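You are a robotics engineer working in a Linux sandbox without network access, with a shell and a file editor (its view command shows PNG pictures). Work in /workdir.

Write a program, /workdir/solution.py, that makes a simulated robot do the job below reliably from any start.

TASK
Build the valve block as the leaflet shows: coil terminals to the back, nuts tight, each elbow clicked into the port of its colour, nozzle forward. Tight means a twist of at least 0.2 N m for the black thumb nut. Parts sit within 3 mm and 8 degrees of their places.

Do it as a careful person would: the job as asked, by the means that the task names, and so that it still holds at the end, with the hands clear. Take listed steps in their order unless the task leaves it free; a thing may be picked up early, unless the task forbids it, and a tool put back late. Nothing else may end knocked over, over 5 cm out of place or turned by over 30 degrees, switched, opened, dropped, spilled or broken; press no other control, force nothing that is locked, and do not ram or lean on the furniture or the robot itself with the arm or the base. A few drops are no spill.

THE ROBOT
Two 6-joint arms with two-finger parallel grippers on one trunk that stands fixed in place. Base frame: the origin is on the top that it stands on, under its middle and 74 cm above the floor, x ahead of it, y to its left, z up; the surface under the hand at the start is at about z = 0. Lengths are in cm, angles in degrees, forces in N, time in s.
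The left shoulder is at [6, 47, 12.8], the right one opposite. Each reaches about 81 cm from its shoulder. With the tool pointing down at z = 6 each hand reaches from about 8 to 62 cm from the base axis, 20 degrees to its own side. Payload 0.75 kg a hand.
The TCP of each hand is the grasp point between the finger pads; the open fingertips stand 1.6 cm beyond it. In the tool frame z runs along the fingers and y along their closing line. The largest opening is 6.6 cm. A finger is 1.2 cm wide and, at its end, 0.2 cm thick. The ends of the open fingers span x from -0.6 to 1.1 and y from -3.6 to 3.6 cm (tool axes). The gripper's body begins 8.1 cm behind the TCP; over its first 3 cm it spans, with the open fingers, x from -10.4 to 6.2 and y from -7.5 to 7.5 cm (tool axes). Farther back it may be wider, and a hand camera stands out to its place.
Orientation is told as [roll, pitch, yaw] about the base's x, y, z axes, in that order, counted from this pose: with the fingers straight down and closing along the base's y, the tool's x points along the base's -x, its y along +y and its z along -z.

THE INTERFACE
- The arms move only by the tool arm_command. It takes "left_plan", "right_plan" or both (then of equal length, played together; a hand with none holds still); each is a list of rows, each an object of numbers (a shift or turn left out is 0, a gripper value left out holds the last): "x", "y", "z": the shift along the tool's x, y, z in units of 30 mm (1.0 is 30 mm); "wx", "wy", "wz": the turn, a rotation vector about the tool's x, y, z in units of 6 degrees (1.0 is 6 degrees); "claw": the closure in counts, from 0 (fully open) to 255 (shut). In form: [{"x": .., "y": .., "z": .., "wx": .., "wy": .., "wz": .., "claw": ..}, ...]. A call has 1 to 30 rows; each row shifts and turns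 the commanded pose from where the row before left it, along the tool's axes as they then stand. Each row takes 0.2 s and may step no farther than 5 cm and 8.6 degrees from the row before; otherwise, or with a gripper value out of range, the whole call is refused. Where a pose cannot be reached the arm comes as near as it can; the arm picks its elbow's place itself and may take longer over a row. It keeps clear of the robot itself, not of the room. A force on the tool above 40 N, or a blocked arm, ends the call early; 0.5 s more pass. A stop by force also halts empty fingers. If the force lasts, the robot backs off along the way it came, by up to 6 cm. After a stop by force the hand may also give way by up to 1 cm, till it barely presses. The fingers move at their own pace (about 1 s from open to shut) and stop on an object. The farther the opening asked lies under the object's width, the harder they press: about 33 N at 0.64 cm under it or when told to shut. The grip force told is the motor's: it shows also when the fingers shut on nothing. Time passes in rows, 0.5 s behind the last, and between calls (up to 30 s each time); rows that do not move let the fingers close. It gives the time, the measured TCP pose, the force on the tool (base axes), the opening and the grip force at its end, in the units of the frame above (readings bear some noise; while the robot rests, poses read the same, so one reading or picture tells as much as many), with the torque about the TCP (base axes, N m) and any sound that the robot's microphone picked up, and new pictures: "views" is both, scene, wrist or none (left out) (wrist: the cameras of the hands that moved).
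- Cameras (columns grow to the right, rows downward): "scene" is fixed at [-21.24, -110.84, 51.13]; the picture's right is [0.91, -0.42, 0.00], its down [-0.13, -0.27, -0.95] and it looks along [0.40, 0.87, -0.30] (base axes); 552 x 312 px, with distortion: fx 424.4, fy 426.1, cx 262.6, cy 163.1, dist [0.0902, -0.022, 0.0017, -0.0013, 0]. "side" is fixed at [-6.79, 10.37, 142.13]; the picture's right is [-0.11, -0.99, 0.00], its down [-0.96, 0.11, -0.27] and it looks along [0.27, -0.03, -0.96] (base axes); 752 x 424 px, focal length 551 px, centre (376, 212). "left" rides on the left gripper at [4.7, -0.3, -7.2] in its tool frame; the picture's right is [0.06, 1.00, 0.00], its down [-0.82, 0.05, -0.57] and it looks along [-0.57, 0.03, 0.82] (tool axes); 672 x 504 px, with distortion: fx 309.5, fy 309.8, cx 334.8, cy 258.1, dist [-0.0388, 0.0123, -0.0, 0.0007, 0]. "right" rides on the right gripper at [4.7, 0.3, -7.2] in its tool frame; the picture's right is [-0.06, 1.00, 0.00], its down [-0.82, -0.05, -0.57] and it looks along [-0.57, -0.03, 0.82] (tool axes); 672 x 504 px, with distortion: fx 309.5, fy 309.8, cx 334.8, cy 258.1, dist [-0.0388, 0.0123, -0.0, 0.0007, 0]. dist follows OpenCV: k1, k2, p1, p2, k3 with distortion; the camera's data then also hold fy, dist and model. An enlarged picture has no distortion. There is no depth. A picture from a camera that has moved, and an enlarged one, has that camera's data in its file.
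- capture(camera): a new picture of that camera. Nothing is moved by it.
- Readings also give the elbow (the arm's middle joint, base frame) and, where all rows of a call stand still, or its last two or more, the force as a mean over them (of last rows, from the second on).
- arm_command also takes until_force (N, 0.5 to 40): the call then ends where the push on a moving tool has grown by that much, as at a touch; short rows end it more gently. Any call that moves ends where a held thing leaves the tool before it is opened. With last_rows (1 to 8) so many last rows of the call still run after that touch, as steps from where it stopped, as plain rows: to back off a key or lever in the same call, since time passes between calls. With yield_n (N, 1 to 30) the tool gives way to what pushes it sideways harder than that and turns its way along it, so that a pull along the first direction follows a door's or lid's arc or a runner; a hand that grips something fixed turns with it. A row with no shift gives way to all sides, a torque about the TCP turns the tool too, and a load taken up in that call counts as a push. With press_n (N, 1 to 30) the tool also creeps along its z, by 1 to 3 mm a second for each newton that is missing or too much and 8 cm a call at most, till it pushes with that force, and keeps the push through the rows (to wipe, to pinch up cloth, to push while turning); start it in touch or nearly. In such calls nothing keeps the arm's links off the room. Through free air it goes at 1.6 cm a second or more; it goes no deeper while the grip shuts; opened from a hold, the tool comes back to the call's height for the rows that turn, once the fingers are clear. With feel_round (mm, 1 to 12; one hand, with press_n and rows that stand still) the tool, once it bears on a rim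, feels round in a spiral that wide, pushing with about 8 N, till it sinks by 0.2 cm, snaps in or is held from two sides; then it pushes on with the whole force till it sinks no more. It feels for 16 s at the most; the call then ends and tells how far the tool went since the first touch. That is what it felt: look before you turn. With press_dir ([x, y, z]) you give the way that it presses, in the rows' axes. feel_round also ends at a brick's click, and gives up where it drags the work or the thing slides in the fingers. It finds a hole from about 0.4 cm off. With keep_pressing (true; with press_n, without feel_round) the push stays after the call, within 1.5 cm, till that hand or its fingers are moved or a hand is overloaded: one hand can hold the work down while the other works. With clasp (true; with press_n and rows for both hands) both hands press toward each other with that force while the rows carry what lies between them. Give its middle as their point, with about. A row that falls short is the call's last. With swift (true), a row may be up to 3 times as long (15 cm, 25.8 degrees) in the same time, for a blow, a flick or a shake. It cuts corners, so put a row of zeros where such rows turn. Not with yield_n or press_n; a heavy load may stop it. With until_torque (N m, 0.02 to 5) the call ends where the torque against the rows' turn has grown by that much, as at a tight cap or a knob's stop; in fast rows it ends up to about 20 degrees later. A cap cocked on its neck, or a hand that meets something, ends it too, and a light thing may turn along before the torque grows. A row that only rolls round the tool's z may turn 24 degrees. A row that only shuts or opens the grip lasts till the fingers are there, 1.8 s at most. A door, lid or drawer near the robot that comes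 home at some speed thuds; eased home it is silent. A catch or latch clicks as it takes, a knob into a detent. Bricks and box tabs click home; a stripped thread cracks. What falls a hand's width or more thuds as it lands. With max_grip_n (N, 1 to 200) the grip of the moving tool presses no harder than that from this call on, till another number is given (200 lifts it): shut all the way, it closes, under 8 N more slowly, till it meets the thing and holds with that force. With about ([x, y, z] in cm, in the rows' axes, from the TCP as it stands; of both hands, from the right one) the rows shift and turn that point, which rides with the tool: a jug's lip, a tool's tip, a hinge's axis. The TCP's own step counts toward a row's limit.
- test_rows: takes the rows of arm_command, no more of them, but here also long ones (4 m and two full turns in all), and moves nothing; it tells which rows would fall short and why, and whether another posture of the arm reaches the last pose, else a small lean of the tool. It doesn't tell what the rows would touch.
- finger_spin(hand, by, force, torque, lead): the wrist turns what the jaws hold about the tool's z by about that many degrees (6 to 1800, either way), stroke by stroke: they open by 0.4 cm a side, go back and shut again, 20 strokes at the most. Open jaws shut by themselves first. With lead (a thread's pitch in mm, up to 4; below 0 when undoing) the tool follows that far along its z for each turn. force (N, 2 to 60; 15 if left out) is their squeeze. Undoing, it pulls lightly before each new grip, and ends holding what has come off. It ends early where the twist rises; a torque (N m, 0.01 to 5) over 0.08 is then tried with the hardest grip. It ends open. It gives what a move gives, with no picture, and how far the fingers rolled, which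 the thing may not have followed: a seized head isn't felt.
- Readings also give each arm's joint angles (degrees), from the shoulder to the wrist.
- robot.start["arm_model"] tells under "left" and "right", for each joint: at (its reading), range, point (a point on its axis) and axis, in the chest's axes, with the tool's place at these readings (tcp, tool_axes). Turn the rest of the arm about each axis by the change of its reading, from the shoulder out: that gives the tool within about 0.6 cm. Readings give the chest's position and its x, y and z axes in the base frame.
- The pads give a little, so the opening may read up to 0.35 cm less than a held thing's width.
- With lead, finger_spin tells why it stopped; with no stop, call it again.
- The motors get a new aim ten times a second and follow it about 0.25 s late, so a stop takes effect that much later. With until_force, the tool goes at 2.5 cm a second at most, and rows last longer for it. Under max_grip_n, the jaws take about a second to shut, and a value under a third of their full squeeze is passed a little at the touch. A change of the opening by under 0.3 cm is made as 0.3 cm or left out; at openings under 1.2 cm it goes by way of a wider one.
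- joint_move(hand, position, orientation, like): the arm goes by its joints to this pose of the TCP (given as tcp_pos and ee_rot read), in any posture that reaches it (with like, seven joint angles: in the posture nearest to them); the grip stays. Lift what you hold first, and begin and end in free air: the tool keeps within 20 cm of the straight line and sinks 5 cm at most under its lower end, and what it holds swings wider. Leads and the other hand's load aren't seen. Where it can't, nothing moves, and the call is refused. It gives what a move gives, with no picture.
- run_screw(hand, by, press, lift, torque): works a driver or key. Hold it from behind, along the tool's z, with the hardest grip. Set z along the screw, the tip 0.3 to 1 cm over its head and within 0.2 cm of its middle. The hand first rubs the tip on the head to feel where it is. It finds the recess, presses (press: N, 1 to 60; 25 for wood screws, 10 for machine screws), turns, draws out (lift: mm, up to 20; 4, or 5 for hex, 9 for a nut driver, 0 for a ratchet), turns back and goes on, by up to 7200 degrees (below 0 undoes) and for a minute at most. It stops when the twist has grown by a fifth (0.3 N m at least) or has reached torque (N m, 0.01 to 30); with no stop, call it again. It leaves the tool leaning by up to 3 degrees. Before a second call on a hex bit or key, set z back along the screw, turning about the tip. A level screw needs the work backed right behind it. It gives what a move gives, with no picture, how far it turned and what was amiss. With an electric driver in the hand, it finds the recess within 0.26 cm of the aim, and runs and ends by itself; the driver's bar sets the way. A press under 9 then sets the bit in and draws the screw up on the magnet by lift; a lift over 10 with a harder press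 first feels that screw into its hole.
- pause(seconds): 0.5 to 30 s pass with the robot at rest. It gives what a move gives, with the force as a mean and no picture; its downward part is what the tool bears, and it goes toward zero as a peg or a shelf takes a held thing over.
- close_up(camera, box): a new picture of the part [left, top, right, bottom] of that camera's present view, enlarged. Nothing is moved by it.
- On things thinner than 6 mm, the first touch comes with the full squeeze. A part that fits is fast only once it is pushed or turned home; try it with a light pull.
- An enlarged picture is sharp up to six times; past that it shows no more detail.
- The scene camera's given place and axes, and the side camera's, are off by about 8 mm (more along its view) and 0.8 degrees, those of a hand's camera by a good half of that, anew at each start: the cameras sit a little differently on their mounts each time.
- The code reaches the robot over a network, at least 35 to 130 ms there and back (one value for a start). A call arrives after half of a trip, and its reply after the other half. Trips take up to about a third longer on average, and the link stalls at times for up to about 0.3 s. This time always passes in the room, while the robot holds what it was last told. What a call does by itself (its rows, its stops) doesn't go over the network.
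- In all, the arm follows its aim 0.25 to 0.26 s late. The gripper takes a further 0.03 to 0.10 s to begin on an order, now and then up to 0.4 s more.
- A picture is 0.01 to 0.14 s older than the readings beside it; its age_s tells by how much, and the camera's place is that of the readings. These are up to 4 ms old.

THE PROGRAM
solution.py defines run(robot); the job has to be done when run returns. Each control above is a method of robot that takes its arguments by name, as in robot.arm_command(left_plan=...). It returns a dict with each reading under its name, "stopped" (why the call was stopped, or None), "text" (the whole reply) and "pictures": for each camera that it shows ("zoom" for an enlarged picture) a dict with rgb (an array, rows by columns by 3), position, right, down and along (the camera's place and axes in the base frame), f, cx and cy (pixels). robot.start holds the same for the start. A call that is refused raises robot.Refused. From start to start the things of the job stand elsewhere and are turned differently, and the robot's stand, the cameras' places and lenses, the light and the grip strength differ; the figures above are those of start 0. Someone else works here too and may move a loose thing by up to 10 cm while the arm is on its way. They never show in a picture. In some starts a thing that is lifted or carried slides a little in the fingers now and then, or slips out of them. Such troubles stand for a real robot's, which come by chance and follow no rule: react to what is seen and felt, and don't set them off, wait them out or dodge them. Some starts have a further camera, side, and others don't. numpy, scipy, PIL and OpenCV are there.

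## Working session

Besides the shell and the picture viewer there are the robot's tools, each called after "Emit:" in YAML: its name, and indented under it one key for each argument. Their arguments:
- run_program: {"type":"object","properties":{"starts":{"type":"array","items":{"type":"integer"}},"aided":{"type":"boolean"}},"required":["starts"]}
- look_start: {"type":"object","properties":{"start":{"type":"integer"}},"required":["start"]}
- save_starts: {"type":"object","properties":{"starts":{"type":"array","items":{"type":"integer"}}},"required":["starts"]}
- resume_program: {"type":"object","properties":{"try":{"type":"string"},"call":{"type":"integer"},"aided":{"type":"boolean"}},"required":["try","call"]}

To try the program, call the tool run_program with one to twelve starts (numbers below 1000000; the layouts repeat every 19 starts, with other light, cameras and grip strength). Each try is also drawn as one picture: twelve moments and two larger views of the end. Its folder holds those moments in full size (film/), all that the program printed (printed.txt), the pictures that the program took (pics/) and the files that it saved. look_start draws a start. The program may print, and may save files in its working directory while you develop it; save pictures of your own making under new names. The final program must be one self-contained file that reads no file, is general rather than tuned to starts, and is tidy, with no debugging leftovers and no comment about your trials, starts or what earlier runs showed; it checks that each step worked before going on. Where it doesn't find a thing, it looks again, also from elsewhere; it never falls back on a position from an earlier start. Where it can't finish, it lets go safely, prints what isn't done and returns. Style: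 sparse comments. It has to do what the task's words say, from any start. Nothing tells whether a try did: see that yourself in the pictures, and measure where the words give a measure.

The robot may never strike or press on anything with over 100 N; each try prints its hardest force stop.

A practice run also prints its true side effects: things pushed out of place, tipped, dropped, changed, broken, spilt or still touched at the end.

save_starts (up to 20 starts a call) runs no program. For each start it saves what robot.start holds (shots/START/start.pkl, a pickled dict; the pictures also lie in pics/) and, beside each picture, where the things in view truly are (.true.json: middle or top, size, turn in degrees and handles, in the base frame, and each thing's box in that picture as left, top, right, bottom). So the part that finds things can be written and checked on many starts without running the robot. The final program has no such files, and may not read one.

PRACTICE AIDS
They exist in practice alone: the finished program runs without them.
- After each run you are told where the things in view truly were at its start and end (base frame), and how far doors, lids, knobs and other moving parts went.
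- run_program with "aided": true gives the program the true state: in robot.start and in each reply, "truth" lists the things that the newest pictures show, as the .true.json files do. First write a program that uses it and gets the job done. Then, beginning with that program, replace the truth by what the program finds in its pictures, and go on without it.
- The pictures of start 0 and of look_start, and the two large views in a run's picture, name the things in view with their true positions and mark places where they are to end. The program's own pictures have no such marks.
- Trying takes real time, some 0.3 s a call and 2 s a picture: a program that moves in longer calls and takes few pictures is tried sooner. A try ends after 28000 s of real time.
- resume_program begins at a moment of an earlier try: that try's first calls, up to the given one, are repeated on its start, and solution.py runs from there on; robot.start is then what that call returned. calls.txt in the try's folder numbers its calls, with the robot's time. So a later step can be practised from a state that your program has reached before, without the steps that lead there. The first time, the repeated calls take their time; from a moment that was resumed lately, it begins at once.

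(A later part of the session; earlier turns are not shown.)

```bash
cd /workdir/dev; cat c2_find.py d_arm.py d2_ground.py f_bench.py
```

```text
# ---------------------------------------------------------------- finding things

CORNER, CELL, SIZE = np.array([-15.0, -65.0]), 0.2, (475, 650)


def share(views, names, z):
    """For each cell of the bench: which share of the pictures shows these colours at this height."""
    flats = np.array([view.flat((*CORNER, z), CELL, SIZE) for view in views])
    return (among(flats, names).sum(0) / ((flats > 0).sum(0) + 0.2)).astype(np.float32)


def peaks(image, least, apart):
    n = 2 * int(apart / CELL) + 1
    cells = np.argwhere((image >= cv2.dilate(image, np.ones((n, n)))) & (image > least))
    kept = []
    for cell in sorted(cells, key=lambda cell: -image[tuple(cell)]):
        if all(norm(cell - other) * CELL > apart for other in kept):
            kept.append(cell)
    return [CORNER + CELL * cell for cell in kept]


def find_tent(bare, block):
    """The middle of the leaflet's front edge: where the bare mat ends behind the block."""
    stencil = np.pad(np.full((40, 210), -1, np.float32), ((8, 0), (8, 8)), constant_values=2)
    options = []
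    for yaw in np.arange(-21, 21.1, 1.5):
        T = block @ frame(R=rz(yaw)) @ frame((5, -50, 0))
        warp = np.c_[T[1::-1, 1::-1], (T[1::-1, 3] - CORNER[::-1]) / CELL]
        turned = cv2.warpAffine(bare.astype(np.float32), warp, (500, 130), flags=cv2.WARP_INVERSE_MAP, borderValue=0.5)
        _, score, _, (j, i) = cv2.minMaxLoc(cv2.matchTemplate(turned, stencil, cv2.TM_CCORR))
        options.append((score, T @ frame(((i + 8) * CELL, (j + 113) * CELL, 0))))
    return max(options, key=lambda option: option[0])[1]


def nearest(views, point, count=3):
    seeing = [view for view in views if view.shows(point[None])[0]]
    return sorted(seeing, key=lambda view: norm(view.eye - point) ** 2 / view.eye[2])[:count]


def match(kind, spot, views, rests, roam):
    """The poses near a spot, best first, in which the part's colours fit the pictures."""
    centre, cell = np.r_[spot, kind.height - 0.4], np.clip(kind.radius / 18, 0.08, 0.22)
    half, slide = int((kind.radius + 0.7) / cell), int(roam / cell)
    paints = sorted({names for _, names in kind.patches})
    sheets = []
    for view in nearest(views, centre, None):
        labels = view.flat(centre - np.array([1, 1, 0]) * (half + slide) * cell, cell, (2 * (half + slide) + 1,) * 2)
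        if labels[half + slide, half + slide] and len(sheets) < 3:
            layers = [among(labels, names) for names in paints + [kind.patches[-1][1]]]
            sheets.append((view.eye, np.float32(layers + [labels > 0])))
    found = []
    for (rest, odd), yaw in itertools.product(rests, kind.turns) if sheets else ():
        T = frame((*spot, 0), rz(yaw)) @ rest
        patches = [at(T, P) for P, _ in kind.patches]
        total = weight = 0
        for eye, layers in sheets:
            canvas = np.zeros((2 * half + 1,) * 2, np.uint8)
            for i in np.argsort([-norm(P.mean(0) - eye) for P in patches]):
                P = eye + (patches[i] - eye) * (centre[2] - eye[2]) / (patches[i][:, 2:] - eye[2])
                rim = cv2.convexHull(np.int32(((P - centre)[:, 1::-1] / cell + half) * 16))
                cv2.fillConvexPoly(canvas, rim, paints.index(kind.patches[i][1]) + 1, shift=4)
            outside = cv2.distanceTransform(np.uint8(canvas == 0), cv2.DIST_L2, 3) * cell
            masks = [(canvas == i + 1) * bool(names) for i, names in enumerate(paints)]
            masks += [(outside > 0.15) & (outside < 0.8), np.any(masks, 0)]
            *hits, stray, seen = (cv2.matchTemplate(layer, np.float32(mask), cv2.TM_CCORR) for layer, mask in zip(layers, masks))
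            part = seen / (masks[-1].sum() + 1)
            overlap = part * sum(hits) / (0.6 * seen + 0.4 * masks[-1].sum() + 2 * stray + 1)
            total += overlap + 2 * cv2.dilate(overlap, np.ones((5, 5)))
            weight += part + 2 * cv2.dilate(part, np.ones((5, 5)))
        _, score, _, (j, i) = cv2.minMaxLoc(total / (weight + 0.03))
        found.append((score - odd, frame(((i - slide) * cell, (j - slide) * cell, 0)) @ T))
    return sorted(found, key=lambda pair: -pair[0])


# ---------------------------------------------------------------- the arms

class Arm:
    """One arm. Its pose is the true one: the readings corrected by what its camera has seen."""

    WAIST = -75.5, 63  # farther round, the arm would meet its own foot
    SLACK = np.array([0.3, 0.55, 0.4, 0.2, 0.25, 0.35])
    DOUBT = np.array([1, 0.4, 0.4, 2.5, 2.5, 2.5, 0.2, 0.2, 0.35, 0.35, 0.5, 0.5, 0.5, 0.5, 1.5, 0.4, 0.2, 0.1, 0.1, 0.2])

    def __init__(self, robot, side):
        self.robot, self.side, self.sign = robot, side, 1 if side == 'left' else -1
        self.chain = Chain(robot.start['arm_model'][side], robot.start['chest position'])
        self.limits = self.chain.limits + (5.0, -5.0)
        self.limits[0] = sorted(np.multiply(self.WAIST, self.sign))
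        self.errors, self.shift, self.lag = np.zeros(20), np.eye(4), np.zeros(6)
        self.sightings, self.load, self.tip = [], None, np.eye(4)
        self.take(robot.start)
        self.told_mount = inv(self.chain.fk(self.q)) @ camera_pose(robot.start['pictures'][side])

    def take(self, reply):
        R = Rotation.from_euler('xyz', reply[self.side + '_ee_rot'], degrees=True).as_matrix() @ DOWN
        self.q = self.chain.ik(frame(reply[self.side + '_tcp_pos'], R))[0]
        self.opening, self.reply = reply[self.side + '_opening'], reply

    def bias(self, q):
        elbow, wrist, _ = self.chain.points(q)
        out = rz(q[..., 0])[..., 0]
        levers = [((wrist - p) * out).sum(-1)[..., None] / 30 for p in (self.chain.shoulder, elbow)]
        return self.errors[:6] + sum(k * lever * u for k, lever, u in zip(self.errors[6:8], levers, np.eye(6)[1:]))

    @property
    def stand(self):
        return self.shift @ frame(self.chain.shoulder) @ twist(self.errors[14:]) @ frame(-self.chain.shoulder)

    @property
    def mount(self):
        return inv(self.tip) @ self.told_mount @ twist(self.errors[8:14])

    @property
    def pose(self):
        return self.locate(self.q)

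    def locate(self, q):
        return self.stand @ self.chain.fk(q + self.bias(q)) @ self.tip

    def joints(self, T):
        q, margin = self.chain.ik(inv(self.stand) @ T @ inv(self.tip))
        return q - self.bias(q), margin

    def strain(self, T):
        """What it costs the arm to take these poses; infinite where it can't."""
        q, margin = self.joints(T)
        room = np.minimum(q - self.limits[:, 0], self.limits[:, 1] - q).min(-1)
        cost = np.maximum(2.5 - margin, 0) + np.maximum(5 - room, 0) / 8 + np.maximum(35 - q[..., 4], 0) / 10
        return np.where((margin > 0.5) & (room > 0) & (q[..., 4] > 15), cost + np.abs(q[..., 5]) / 200, np.inf)

    def calibrate(self, block, free):
        """Fits the joints' and the mount's errors, and the block's place if it is free, to the sightings."""
        home = self.chain.ik(tool(self.chain.shoulder + (35, 0, -5)))[0]  # here the tip is where it is read

        def misfit(x):
            self.errors = x[:20]
            place = block @ twist([x[20], x[21], 0, 0, 0, x[22]])
            cameras = self.locate(np.array([s[0] for s in self.sightings])) @ self.mount
            rows = np.ravel([w @ offset(place, C @ seen) for C, (_, seen, w) in zip(cameras, self.sightings)])
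            return np.r_[rows / (1 + (rows / 3) ** 2) ** 0.3, x[:20] / self.DOUBT, x[20:] * (0.2 if free else 1e3),
                         (self.locate(home) - self.chain.fk(home))[:3, 3] / 0.3]

        x = least_squares(misfit, np.r_[self.errors, 0, 0, 0], x_scale='jac', max_nfev=30).x
        misfit(x)
        return block @ twist([x[20], x[21], 0, 0, 0, x[22]])

    def sight_fingers(self, views):
        for view in views:
            view.pose, view.screens = self.mount, []
        fit = Fit(views, Shape(fingers(views[0].opening)), np.eye(4), [0.4] * 6, 0.6)
        if fit.score > 0.5:
            self.tip = self.tip @ frame(fit.pose[:3, 3])
        for view in views:
            self.register(view)

    def look(self, point=None, zoom=1.0):
        """A picture from the hand's camera, enlarged round a point if one is given."""
        if point is None:
            picture = self.robot.capture(camera=self.side)['pictures'][self.side]
        else:
            whole = self.robot.start['pictures'][self.side]
            size = np.array(whole['rgb'].shape[1::-1])
            p = at(inv(self.pose @ self.mount), point)
            middle = np.clip(p[:2] / p[2] * whole['f'] + size / 2, size / 2 / zoom, size - size / 2 / zoom)
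            window = np.r_[middle - size / 2 / zoom, middle + size / 2 / zoom]
            picture = self.robot.close_up(camera=self.side, box=window.round(1).tolist())['pictures']['zoom']
        view = View(picture)
        self.q = view.q = self.chain.ik(view.pose @ inv(self.told_mount))[0]
        view.arm, view.opening = self, self.opening
        return self.register(view)

    def register(self, view):
        view.hand = self.locate(view.q)
        view.pose = view.hand @ self.mount
        view.screens = [(view.hand, solid) for solid in fingers(view.opening) + finger_roots(view.opening)]
        return view

    def play(self, path, opening=None, pressing=False, **options):
        """Runs through joint angles, a row each. The motors' aim stays beyond a touch only while pressing."""
        for i in range(0, len(path), 30):
            part = path[i:i + 30]
            poses = self.chain.fk(np.vstack([self.q + self.lag, part]))
            rows = [dict(zip(('x', 'y', 'z', 'wx', 'wy', 'wz'), (offset(A, B) / [3, 3, 3, 6, 6, 6]).tolist()))
                    for A, B in zip(poses, poses[1:])]
            if opening is not None:
                rows[0]['claw'] = float(np.clip(255 * (1 - opening / WIDE), 0, 255))
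            self.take(self.robot.arm_command(**{self.side + '_plan': rows}, **options))
            self.behind = part[-1] - self.q
            stopped = self.reply['stopped']
            self.lag = self.behind if pressing and not stopped else np.clip(self.behind, -self.SLACK, self.SLACK)
            if stopped:
                self.lag = np.zeros(6)
                return False
        return True

    def grip(self, opening):
        self.take(self.robot.arm_command(**{self.side + '_plan': [{'claw': 255 * max(1 - opening / WIDE, 0.0)}]}))

    def timed(self, path, speed=1.0):
        """The joint angles of a path at even times, starting and ending gently."""
        poses = self.chain.fk(path)
        steps = [offset(A, B) for A, B in zip(poses, poses[1:])]
        rows = np.r_[0, np.cumsum([max(norm(d[:3]) / 4, norm(d[3:]) / 7.5, 1e-6) for d in steps])]
        t = np.linspace(0, 1, int(1.6 * rows[-1] / speed) + 3)[1:]
        return np.stack([np.interp((3 - 2 * t) * t * t * rows[-1], rows, q) for q in path.T], 1)

    def straight(self, A, B):
        return self.joints(np.array([between(A, B, t) for t in np.linspace(0, 1, 7)]))[0]

    def follow(self, legs, speed=1.0, **options):
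        path = np.vstack([self.timed(leg, speed) for leg in legs])
        drive = np.clip(np.diff(np.vstack([self.q, path]), axis=0) * 1e3, -1, 1)
        for i in range(1, len(drive)):
            drive[i] += drive[i - 1] * (1 - np.abs(drive[i]))
        return self.play(path + drive * self.SLACK, **options)

    def move(self, goal, speed=0.6, **options):
        return self.follow([self.straight(self.pose, goal)], speed, **options)

    def within_reach(self, T):
        inward = np.r_[self.chain.shoulder[:2] - T[:2, 3], 0]
        options = frame(np.arange(30)[:, None] * inward / norm(inward)) @ T
        return options[np.argmax(self.joints(options)[1] > 0.7)] if self.joints(T)[1] < 0.4 else T

    def travel(self, goal, ground, opening=None):
        """Goes up, across and down, as low as the ground allows."""
        wide = max(self.opening, opening or 0)
        for height in np.arange(min(self.pose[2, 3], goal[2, 3]), 36, 1.5):
            up, over = (self.within_reach(raised(T, max(height - T[2, 3], 0))) for T in (self.pose, goal))
            across = np.linspace(self.joints(up)[0], self.joints(over)[0], 50)
            if ground.free(self.locate(across), wide, self.load).all():
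                break
        else:
            raise Trouble('no free way for the %s arm' % self.side)
        legs = [self.straight(self.pose, up), across, self.straight(over, goal)]
        arrived = self.follow([leg for leg in legs if np.ptp(leg, axis=0).max() > 0.3] or [across], opening=opening)
        miss = offset(self.pose, goal)
        if not arrived or norm(miss[:3]) > 1.5 or norm(miss[3:]) > 5:
            raise Trouble('the %s arm did not get to its pose: %s' % (self.side, self.reply['stopped']))

    def settle(self, goal, across=0.06, up=0.15, turned=0.7, tries=6, point=(0, 0, 0)):
        """Brings a point of the tool to its place with the fewest joints, each driven past its friction."""
        scale = np.array([across, across, up, turned, turned, turned])
        tip = frame(point)

        def error(T):
            return np.r_[(goal @ tip - T @ tip)[:3, 3], rotvec(goal[:3, :3] @ T[:3, :3].T)] / scale

        for _ in range(tries):
            now = error(self.pose)
            if norm(now[:2]) < 1 and np.abs(now[2:]).max() < 1:
                return True
            J = np.array([now - error(T) for T in self.locate(self.q + 0.01 * np.eye(6))]).T / 0.01
            choices = []
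            for used in np.array(list(itertools.product((1, 0), repeat=6))[:-1]):
                d = np.linalg.lstsq(J * used, now, rcond=None)[0] * used
                choices.append((np.sum((J @ d - now) ** 2) + 0.01 * np.sum((J * used) ** 2), d))
            d = min(choices, key=lambda choice: choice[0])[1]
            self.play(np.tile(self.q + np.where(d != 0, d + np.sign(d) * self.SLACK, 0.6 * self.lag), (2, 1)))
        return False


class Ground:
    """How high things stand over the bench, on grids that widen them by a tight, a fair and a roomy margin."""

    CELL, CORNER, SIZE, MARGINS = 0.125, np.array([-25, -75]), (880, 1200), (0.05, 0.45, 1.2)

    def __init__(self, obstacles, floor=0.0):
        self.maps = [np.full(self.SIZE, floor, np.float32) for _ in self.MARGINS]
        for outline, top in sorted(obstacles, key=lambda obstacle: obstacle[1]):
            rim = [self.cells(outline)[:, ::-1].astype(np.int32)]
            for heights, margin in zip(self.maps, self.MARGINS):
                cv2.fillPoly(heights, rim, max(float(top), floor))
                cv2.polylines(heights, rim, True, max(float(top), floor), int(2 * margin / self.CELL) + 1)

    @classmethod
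    def cells(cls, P):
        return np.clip((P[..., :2] - cls.CORNER) / cls.CELL + 0.5, 0, np.array(cls.SIZE) - 1).astype(int)

    def height(self, level, P):
        i = self.cells(P)
        return self.maps[level][i[..., 0], i[..., 1]]

    def gap(self, level, poses, P):
        """The least height of the points over the ground, in each of the poses."""
        P = P @ np.swapaxes(poses[:, :3, :3], 1, 2) + poses[:, None, :3, 3]
        return (P[..., 2] - self.height(level, P)).min(1)

    def free(self, poses, opening, load=None):
        """In which poses the hand has the room that it needs on its way."""
        points = np.vstack(hand_points(opening) + (() if load is None else (load,)))
        return self.gap(2, poses, points) > 0.8

    def cramp(self, poses, opening):
        """What it costs the hand to work in these poses; infinite where it would touch something."""
        tips, body = hand_points(opening)
        tight, fair, roomy = (self.gap(level, poses, tips) for level in range(3))
        near, far = (self.gap(level, poses, body) for level in (1, 2))
        cost = np.clip(0.25 - tight, 0, 1) * 4 + 1.5 * (fair < -0.1) + 0.5 * (roomy < -0.1) + np.clip(2 - far, 0, 2)
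        return np.where((tight > -0.05) & (near > 0.5), cost, np.inf)


def outlines(T, solids):
    placed = [at(T, solid.points) for solid in solids]
    return [(cv2.convexHull(np.float32(P[:, :2]))[:, 0], P[:, 2].max()) for P in placed]


class Thing:
    def __init__(self, kind, pose, score=1.0):
        self.kind, self.pose, self.score = kind, pose, score

    @property
    def middle(self):
        return at(self.pose, self.kind.middle)

    def covers(self, point):
        rim = cv2.convexHull(np.float32(at(self.pose, self.kind.points)[:, :2]))
        return cv2.pointPolygonTest(rim, (float(point[0]), float(point[1])), True) > -0.3


class Bench:
    """What stands where: the fixed things, the loose parts and the parts that are built in."""

    def __init__(self, block, ports, shoulders):
        self.block, self.ports, self.shape = block, ports, block_shape(ports)
        self.shoulders, self.loose, self.built = shoulders, [], []

    def chart(self, views):
        """Finds the leaflet and the racks. Whatever else hides a wide piece of the mat counts as a box."""
        self.fixed = [(self.block, BLOCK_BULK + self.shape.solids), (np.eye(4), MAST)]
        self.fixed += [(frame(p * (1, 1, 0)), FEET) for p in self.shoulders]
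        for view in views:
            view.label()
        bare = share(views, 'mat', 0) > 0.05
        self.fixed.append((find_tent(bare, self.block), TENT))
        self.boxes, self.racks, self.rack, self.dbg = [], [], None, []
        free = self.ground().height(1, CORNER + CELL * np.moveaxis(np.indices(SIZE), 0, -1)) < 0.5
        disc = cv2.getStructuringElement(cv2.MORPH_ELLIPSE, (33, 33))
        hidden = cv2.dilate(cv2.morphologyEx(np.uint8(~bare & free), cv2.MORPH_OPEN, disc), np.ones((9, 9)))
        self.mat, self.hidden = free & (hidden == 0), hidden.copy()
        hidden[:int((12 - CORNER[0]) / CELL)] = 0
        rims = cv2.findContours(hidden, cv2.RETR_EXTERNAL, cv2.CHAIN_APPROX_SIMPLE)[0]
        self.boxes = [(CORNER + CELL * rim[:, 0, ::-1], 10) for rim in rims]
        self.screen(views)
        for rack in self.search(views, [RACK], [])[:2]:
            fits = [Fit(nearest(views, rack.middle), shape, rack.pose, [0.5, 0.5, 0.1, 0.1, 0.1, 3], 0.6)
                    for shape in (ELBOW_RACK, PLUNGER_RACK)]
            self.racks.append(max(fits, key=lambda fit: fit.score).pose)
            if fits[0].score > fits[1].score:
                self.rack = fits[0].pose
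            self.dbg += [round(f.score, 2) for f in fits]

    def ground(self, without=None, floor=0.0):
        groups = self.fixed + [(T, RACK_BULK) for T in self.racks]
        groups += [(thing.pose, thing.kind.shape.solids) for thing in self.loose + self.built if thing is not without]
        return Ground(self.boxes + [outline for group in groups for outline in outlines(*group)], floor)

    def screen(self, views):
        groups = self.fixed + [(thing.pose, thing.kind.shape.solids) for thing in self.built]
        for view in views:
            view.label([(T, solid) for T, solids in groups for solid in solids])
            for z in (0, 3, 6, 9):
                back = np.linalg.inv(view.homography((*CORNER, z), CELL))
                view.labels[cv2.warpPerspective(self.hidden, back, view.size, flags=EXACT, borderValue=int(z == 0)) > 0] = 0

    def holes(self):
        """The holes of the rack that suits the elbows."""
        return [] if self.rack is None else at(self.rack, HOLES)

    def search(self, views, kinds, known):
        """The things of these kinds that the pictures show, the surest first."""
        found = []
        for kind in kinds:
            names, z = kind.patches[-1][1], kind.height
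            evidence = share(views, names, z - 0.3 * (kind in ELBOWS.values())) * self.mat
            sharp, blunt = (cv2.GaussianBlur(evidence, (0, 0), k * kind.spread / CELL) for k in (1, 3))
            spots = [spot for spot in peaks(sharp - blunt, 0.05, kind.radius)
                     if not any(thing.covers(spot) for thing in known)]
            for spot in spots[:2 * kind.count + 4]:
                racked = kind in ELBOWS.values() and any(norm(p[:2] - spot) < 1.8 for p in self.holes())
                rests = kind.rests + [(frame((0.8, 0, 1.9)), 0)] * racked
                for score, pose in match(kind, spot, views, rests, 0.6 + kind.spread * 0.6)[:1]:
                    found.append(Thing(kind, pose, score))
        kept = []
        for thing in sorted(found, key=lambda thing: -thing.score):
            if thing.score > 0.45 and not any(other.covers(thing.middle) for other in known + kept):
                kept.append(thing)
        return kept

    def update(self, views):
        """Brings the loose parts up to date with the pictures."""
        self.screen(views)
        for view in views:
            racks = view.silhouette([(T, solid) for T in self.racks for solid in RACK_BULK])
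            view.labels[racks & among(view.labels, 'dark light wood')] = LABELS.index('mat')
        found = self.search(views, [BAR], [])
        found += self.search(views, [COIL, NUT, *ELBOWS.values()], found)
        found += self.search(views, [PLUNGER], found)
        self.loose = found
```

```bash
cd /workdir/dev; cat e_data.py spy.py dbg.py off.py t12.py t14.py; ls ../runs ../shots 2>/dev/null | head -50; ls /workdir
```

```text
import pickle
SURVEY = [(22, 14, 0, 0), (38, 22, 0, 0), (48, 38, 0, 0), (27, 40, 0, 0), (14, 30, 0, 15), (9, 16, -5, 25)]
class Job:
    def __init__(self, robot):
        self.arms = [Arm(robot, 'left'), Arm(robot, 'right')]
        self.block = self.ports = None
        self.views = []
        self.ground = Ground([], 24)

    def park(self, arm):
        arm.travel(tool((24, 38 * arm.sign, 28)), self.ground, 6.62)

    def sight_block(self, view):
        rings = find_rings(view)
        if self.ports is None:
            for four in itertools.combinations(sorted(rings, key=lambda ring: -ring[1][1]), 4):
                colours, P = zip(*four)
                steps = np.diff(P, axis=0)
                if len(set(colours)) == 4 and np.abs(norm(steps) - 4).max() < 0.6 and np.ptp(steps, axis=0).max() < 0.5:
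                    R = rz(heading(steps.sum(0)) + 90)
                    self.block, self.ports = frame(np.mean(P, 0) - R @ (PORT_X, 0, TOP), R), colours
                    self.block_shape = block_shape(colours)
                    break
            else:
                return False
        ports = {colour: np.array([PORT_X, y, TOP]) for colour, y in zip(self.ports, ROW)}
        rings = [(ports[c], view.pixels(p)) for c, p in rings if norm(at(self.block, ports[c]) - p) < 5 and c != 'yellow']
        if len(rings) < 2:
            return False
        P, uv = map(np.array, zip(*rings))
        spread = np.array([3, 3, 1, 2, 2, 5])
        d = least_squares(lambda d: np.r_[(view.pixels(at(self.block @ twist(d), P)) - uv).ravel(), d / spread], np.zeros(6)).x
        pose = self.block @ twist(d)
        fit = Fit([view], self.block_shape, pose, spread, 0.5, pose)

        if fit.score < 0.4:
            return False
        view.arm.sightings.append((view.q, inv(view.pose) @ fit.pose, weighting(fit.info / 4, [0.03] * 3 + [0.1] * 3)))
        return True

def run(robot):
    job = Job(robot);log=[]
    def look(arm,tag):
        arm.play(np.tile(arm.q+arm.lag,(1,1)))
        v=arm.look();log.append(dict(side=arm.side,tag=tag,q=v.q,opening=v.opening,pic=dict(rgb=v.raw,f=v.f,cx=v.centre[0],cy=v.centre[1],position=v.pose[:3,3],right=v.pose[:3,0],down=v.pose[:3,1],along=v.pose[:3,2])));return v
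    try:
        for arm in job.arms:
            arm.move(arm.within_reach(raised(arm.pose,max(28-arm.pose[2,3],.1))))
        job.park(job.arms[1])
        for arm in job.arms:
            for x,y,yaw,pitch in SURVEY:
                arm.travel(tool((x,y*arm.sign,28),yaw*arm.sign,pitch),job.ground,6.62)
                job.sight_block(look(arm,'survey'))
            job.park(arm)
        for arm in job.arms:
            if arm.sightings: job.block=arm.calibrate(job.block,arm is job.arms[0])
        B=job.block
        ground=Ground([at(B,oblong((-6,6),(-13,13),8.5))]+[at(B,oblong((11+d/2.75,40),(-40,40),d)) for d in range(2,28,2)]+[loop((0,0,60),5)],3)
        for arm in job.arms:
            target=at(B,(-1,2*arm.sign,TOP))
            for yaw,pitch,roll,dist in CAL:
                cands=[]
                for k in (1,.6,.2):
                  for extra in (0,8,16,24):
                    out=np.r_[target[:2]-arm.chain.shoulder[:2],0];R=rot(np.cross(out/norm(out),(0,0,1))*extra)@tool((0,0,0),yaw*arm.sign,pitch*k,roll*k*arm.sign)[:3,:3]
                    ray=np.array([0,-.35,1])*dist
                    cands.append(frame(target-R@at(arm.mount,ray),R))
                cands=np.array(cands);ok=np.isfinite(arm.strain(cands))&ground.clear(cands,6.6,roomy=True)
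                if not ok.any(): print('skip',yaw);continue
                arm.travel(cands[np.argmax(ok)],ground,6.62)
                if job.sight_block(look(arm,'cal')): job.block=arm.calibrate(job.block,arm is job.arms[0])
            arm.travel(tool((26,32*arm.sign,16),-25*arm.sign,20),ground,6.62);look(arm,'fingers');arm.grip(2.5);look(arm,'fingers')
            arm.travel(tool((24,38*arm.sign,28)),ground,6.62)

    finally:
        pickle.dump(log,open('log.pkl','wb'))
CAL=[(0,0,0,20),(35,-15,0,17),(-40,10,15,17),(-85,0,0,19),(0,-25,-15,16),(-20,-10,30,18)]


import pickle as _pk, sys as _sys, traceback as _tb
np.set_printoptions(precision=2, suppress=True, linewidth=200)
class Spy:
    def __init__(s, robot):
        s.robot, s.start, s.Refused, s.n = robot, robot.start, robot.Refused, 0
        s.f = open('spy.txt', 'w'); s.p = open('spy.pkl', 'wb'); _pk.dump(('start', {}, robot.start), s.p)
        global SPY; SPY = s
    def note(s, *a):
        print('   #', *a, file=s.f, flush=True)
    def __getattr__(s, name):
        def call(**k):
            r = getattr(s.robot, name)(**k); s.n += 1
            _pk.dump((name, k, r), s.p); s.p.flush()
            fr = [f.name for f in _tb.extract_stack()[:-1] if f.filename.endswith('solution.py')][2:]
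            h = 'left' if 'left_plan' in k else 'right' if 'right_plan' in k else k.get('hand')
            o = {a: (len(b) if a.endswith('plan') else b) for a, b in k.items()}
            extra = [l for l in r['text'].split('\n') if l and not l.startswith(('t:', 'left_', 'right_', 'chest'))]
            print(s.n, r.get('t'), '>'.join(fr), name, o, *([r[h + x] for x in ('_tcp_pos', '_ee_rot', '_force', '_opening')] if h and h + '_force' in r else []), ' | '.join(extra)[:400] if h else '', file=s.f, flush=True)
            return r
        return call
def note(*a): SPY.note(*a)
_run = run
def run(robot): _run(Spy(robot))
import pickle,sys,os
from PIL import Image
np.set_printoptions(precision=3,suppress=True,linewidth=200)
def draw(v,shape,T,img=None,col=(255,0,255),k=1):
    im=cv2.resize(np.clip(v.rgb,0,255).astype(np.uint8),None,fx=k,fy=k,interpolation=cv2.INTER_CUBIC) if img is None else img
    P=at(T,shape.edges(at(inv(T),v.eye))[0]);ok=v.shows(P)
    for u,o in zip(v.pixels(P),ok):
        if np.abs(u).max()<5000: cv2.circle(im,tuple(np.round(((u+.5)*k-.5)*16).astype(int)),14,col if o else (0,255,255),-1,cv2.LINE_AA,4)
    return im
def crop(v,im,P,r,k=1,size=400):
    u=v.pixels(P)*k;h=r*v.f/norm(P-v.eye)*k;s=size/2/h
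    return cv2.warpAffine(im,np.array([[-s,0,size/2+s*u[0]],[0,-s,size/2+s*u[1]]]),(size,size),flags=cv2.INTER_CUBIC)
def tiles(ims,out,cols):
    ims=list(ims)
    while len(ims)%cols: ims.append(ims[0]*0)
    Image.fromarray(np.vstack([np.hstack(ims[i:i+cols]) for i in range(0,len(ims),cols)])).save(out)
"""Offline helpers: load the code and recorded data."""
import glob, json, pickle, sys, os, time
def code(*extra):
    src = ''.join(open('/workdir/dev/' + f).read() for f in ('a_geo.py b_shape.py b2_things.py c_view.py d_arm.py d2_ground.py'.split() + list(extra) + ['dbg.py']))
    open('/tmp/joined.py', 'w').write(src)
    return compile(src, '/tmp/joined.py', 'exec')
def folder(s):
    return '/workdir/runs/%03d_start%d/' % (14 if s == 0 else 15 if s < 10 else 16, s)
def truth(s):
    T = {}
    for f in glob.glob('/workdir/shots/%d/pics/*.true.json' % s):
        for t in json.load(open(f))['things']:
            T[(t['name'], tuple(t['centre']))] = t
    return [T[k] for k in sorted(T)]
class Fake:
    def __init__(self, s):
        self.start = pickle.load(open(folder(s) + 'spy.pkl', 'rb'))[2]
def logs(s):
    return pickle.load(open(folder(s) + 'log.pkl', 'rb'))
def note(*a): print('  #', *a)
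def world(G, s, tags=('survey', 'cal', 'fingers')):
    C = pickle.load(open('/workdir/dev/cal.pkl', 'rb'))[s]
    job = G['Job'](Fake(s)); job.block = C['block']; job.ports = G['COLOURS']; arms = {a.side: a for a in job.arms}; job.views = []
    for a in job.arms: a.errors, a.tip = C['errors'][a.side]
    for l in logs(s):
        if l['tag'] in tags:
            v = G['View'](l['pic']); v.q, v.opening, v.arm, v.tag = l['q'], l['opening'], arms[l['side']], l['tag']; job.views.append(v.arm.register(v))
    return job
from off import *
exec(code('c2_find.py','f_bench.py','e_data.py'))
out={}
for s in map(int,sys.argv[1:]):
    job=world(globals(),s,('survey','cal'));t0=time.time()
    b=Bench(job.block,COLOURS,[a.chain.shoulder for a in job.arms]);b.chart(job.views);t1=time.time();b.update(job.views)
    T=[t for t in truth(s) if any(k in t['name'] for k in('nut','coil','plunger','bar','elbow'))]
    line='%d %.0fs racks %s %s'%(s,time.time()-t1,round(at(inv(b.block),b.rack[:3,3])[1]),np.array(b.dbg));sc={};bad=[]
    for th in b.loose:
        m=[t for t in T if th.kind.name.split()[0] in t['name'] and th.kind.name.split()[-1] in t['name'] and norm(th.middle[:2]-t['centre'][:2])<1.3]
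        if not m: bad.append('FALSE %s %s %.2f'%(th.kind.name,th.middle[:2].round(),th.score));continue
        T.remove(m[0]);sc.setdefault(th.kind.name.split()[-1][0],[]).append(th.score)
        if th.kind is COIL and abs(wrap(heading(th.pose[:,0])-m[0]['yaw']-90))>15: bad.append('coil yaw %s'%th.middle[:2].round())
        if 'elbow' in th.kind.name and abs(th.pose[2,1])<.9: bad.append('rest %s %s'%(th.pose[2,:3].round(),m[0]['tilt']))
    print(line,*['%s%.2f'%(k,min(v)) for k,v in sorted(sc.items())],bad[:4],len(bad),[(t['name'].split()[-1],t['centre'][:2]) for t in T],flush=True)
    out[s]=dict(loose=[(t.kind.name,t.pose) for t in b.loose],racks=b.racks,boxes=b.boxes,tent=b.fixed[-1][0])
if len(out)==19: pickle.dump(out,open('found.pkl','wb'))
from off import *
exec(code('c2_find.py','f_bench.py','e_data.py'))
PAL=np.array([(60,0,60),(0,70,0),(90,90,90),(255,255,255),(200,170,110),(255,128,0),(255,0,0),(255,255,0),(0,255,0),(0,0,255)],np.uint8)
ims=[]
for s,kind,x,y in eval(sys.argv[1]):
    job=world(globals(),s,('survey','cal'))
    b=Bench(job.block,COLOURS,[a.chain.shoulder for a in job.arms]);b.chart(job.views)
    P=np.array([x,y,1.5]);V=[v for v in nearest(job.views,P,None) if v.read(v.labels,P)][:3]
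    m=match(kind,P[:2],job.views,kind.rests,1);print(s,[(round(a,2),T[2,:3].round()) for a,T in m[:1]])
    for v in V+V[:3-len(V)]: ims+=[crop(v,draw(v,kind.shape,m[0][1],k=3),P,4,3,size=215),crop(v,PAL[v.labels],P,4,size=215)]
tiles(ims,'/tmp/a.png',6)
../runs:
002_start0
003_start0
004_start0
005_start0
006_start1
007_start1
008_start0
009_start0
010_start0
011_start0
012_start0
013_start17
014_start0
015_start1
015_start2
015_start3
015_start4
015_start5
015_start6
015_start7
015_start8
015_start9
016_start10
016_start11
016_start12
016_start13
016_start14
016_start15
016_start16
016_start17
016_start18

../shots:
0
1
10
11
12
13
14
15
16
17
18
2
3
4
5
6
dev
lm.py
mont.py
pics
runs
shots
solution.py
start0
summ.py
```

View /workdir/start0/pics/000_side.png

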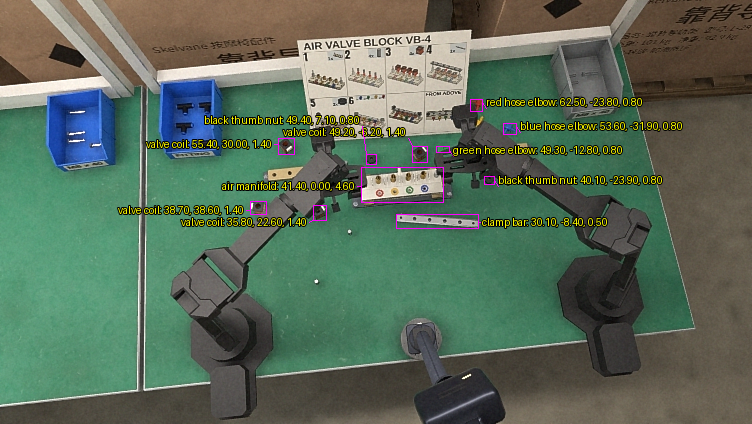

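```bash
cd /workdir/dev; time python3 t12.py 0 1 2 3 4 5 6 7 8 9 10 11 12 13 14 15 16 17 18
```

```text
0 9s racks -27 [0.93 0.74 0.79 0.91] b0.72 c0.73 e0.77 n0.61 p0.80 ['FALSE plunger [-4. -4.] 0.83', 'FALSE plunger [-4.  4.] 0.78'] 2 []
1 7s racks -27 [0.94 0.74 0.79 0.96] b0.80 c0.67 e0.84 n0.71 p0.87 [] 0 []
2 10s racks 27 [0.94 0.72 0.6  0.55] b0.77 c0.74 e0.83 n0.69 p0.78 ['FALSE bar [29. 59.] 0.79'] 1 []
3 10s racks -27 [0.82 0.73 0.8  0.97] b0.82 c0.76 e0.83 n0.67 p0.88 ['FALSE nut [ 57. -40.] 0.51', 'FALSE plunger [-4.  4.] 0.88', 'FALSE plunger [-4. -4.] 0.87'] 3 []
4 10s racks -27 [0.91 0.71 0.76 0.92] b0.72 c0.60 e0.82 n0.68 p0.86 ['coil yaw [27. 24.]', 'FALSE coil [ 42. -46.] 0.60'] 2 []
5 9s racks -28 [0.78 0.58 0.66 0.83] b0.79 c0.62 e0.72 n0.60 p0.81 ['FALSE plunger [ 39. -63.] 0.57', 'FALSE plunger [ 41. -44.] 0.50'] 2 []
6 11s racks -27 [0.88 0.7  0.76 0.96] b0.75 c0.66 e0.74 n0.61 p0.86 ['FALSE nut [ 42. -40.] 0.48', 'FALSE plunger [61. 40.] 0.66'] 2 [('plunger', [34.4, -0.7])]
7 10s racks -27 [0.82 0.63 0.79 0.97] b0.63 c0.65 e0.81 n0.67 p0.82 [] 0 []
8 11s racks -27 [0.92 0.71 0.75 0.83] b0.71 c0.75 e0.85 n0.69 p0.82 [] 0 []
9 12s racks -28 [0.81 0.62 0.67 0.83] b0.72 c0.71 e0.72 n0.59 p0.72 [] 0 []
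10 13s racks -27 [0.89 0.68 0.73 0.91] b0.76 c0.64 e0.84 n0.65 p0.83 ['FALSE blue elbow [47. 50.] 0.54'] 1 []
11 11s racks -27 [0.87 0.66 0.77 0.95] b0.73 c0.69 e0.83 n0.65 p0.79 [] 0 []
12 16s racks -27 [0.92 0.72 0.79 0.92] b0.82 c0.73 e0.79 n0.67 p0.78 ['FALSE nut [ 57. -52.] 0.49', 'FALSE plunger [20. 22.] 0.97', 'FALSE plunger [-4.  4.] 0.84', 'FALSE plunger [-4. -4.] 0.83'] 5 []
13 17s racks -27 [0.91 0.71 0.78 0.97] b0.69 c0.72 e0.83 n0.58 p0.82 ['FALSE bar [57. 61.] 0.47', 'FALSE yellow elbow [ 57. -39.] 0.70', 'FALSE blue elbow [56. 48.] 0.57', 'FALSE plunger [-4.  4.] 0.78'] 5 [('elbow', [58.5, -39.9])]
14 11s racks -27 [0.93 0.74 0.81 0.93] b0.80 c0.55 e0.78 n0.69 p0.78 [] 0 []
15 8s racks -28 [0.92 0.73 0.74 0.9 ] b0.69 c0.74 e0.80 n0.67 p0.67 ['FALSE coil [ 42. -46.] 0.46'] 1 []
16 12s racks -28 [0.77 0.97 0.78 0.7 ] b0.68 c0.68 e0.56 n0.64 p0.80 ['rest [0. 0. 1.] 0', 'rest [0. 0. 1.] 0', 'FALSE plunger [ 51. -44.] 0.57', 'FALSE plunger [ -9. -38.] 0.50'] 4 [('plunger', [39.9, 36.0])]
17 11s racks -27 [0.69 0.84 0.82 0.67] b0.78 c0.65 e0.50 n0.67 p0.90 ['coil yaw [18. 20.]', 'rest [0. 0. 1.] 0', 'FALSE plunger [58. 16.] 0.53'] 3 [('plunger', [51.3, 38.0])]
18 6s racks -27 [0.82 0.65 0.72 0.82] b0.61 c0.69 e0.64 n0.72 p0.89 ['rest [-1.  0.  0.] 90'] 1 []
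real	4m39.196s
user	4m30.296s
sys	0m3.744s
```

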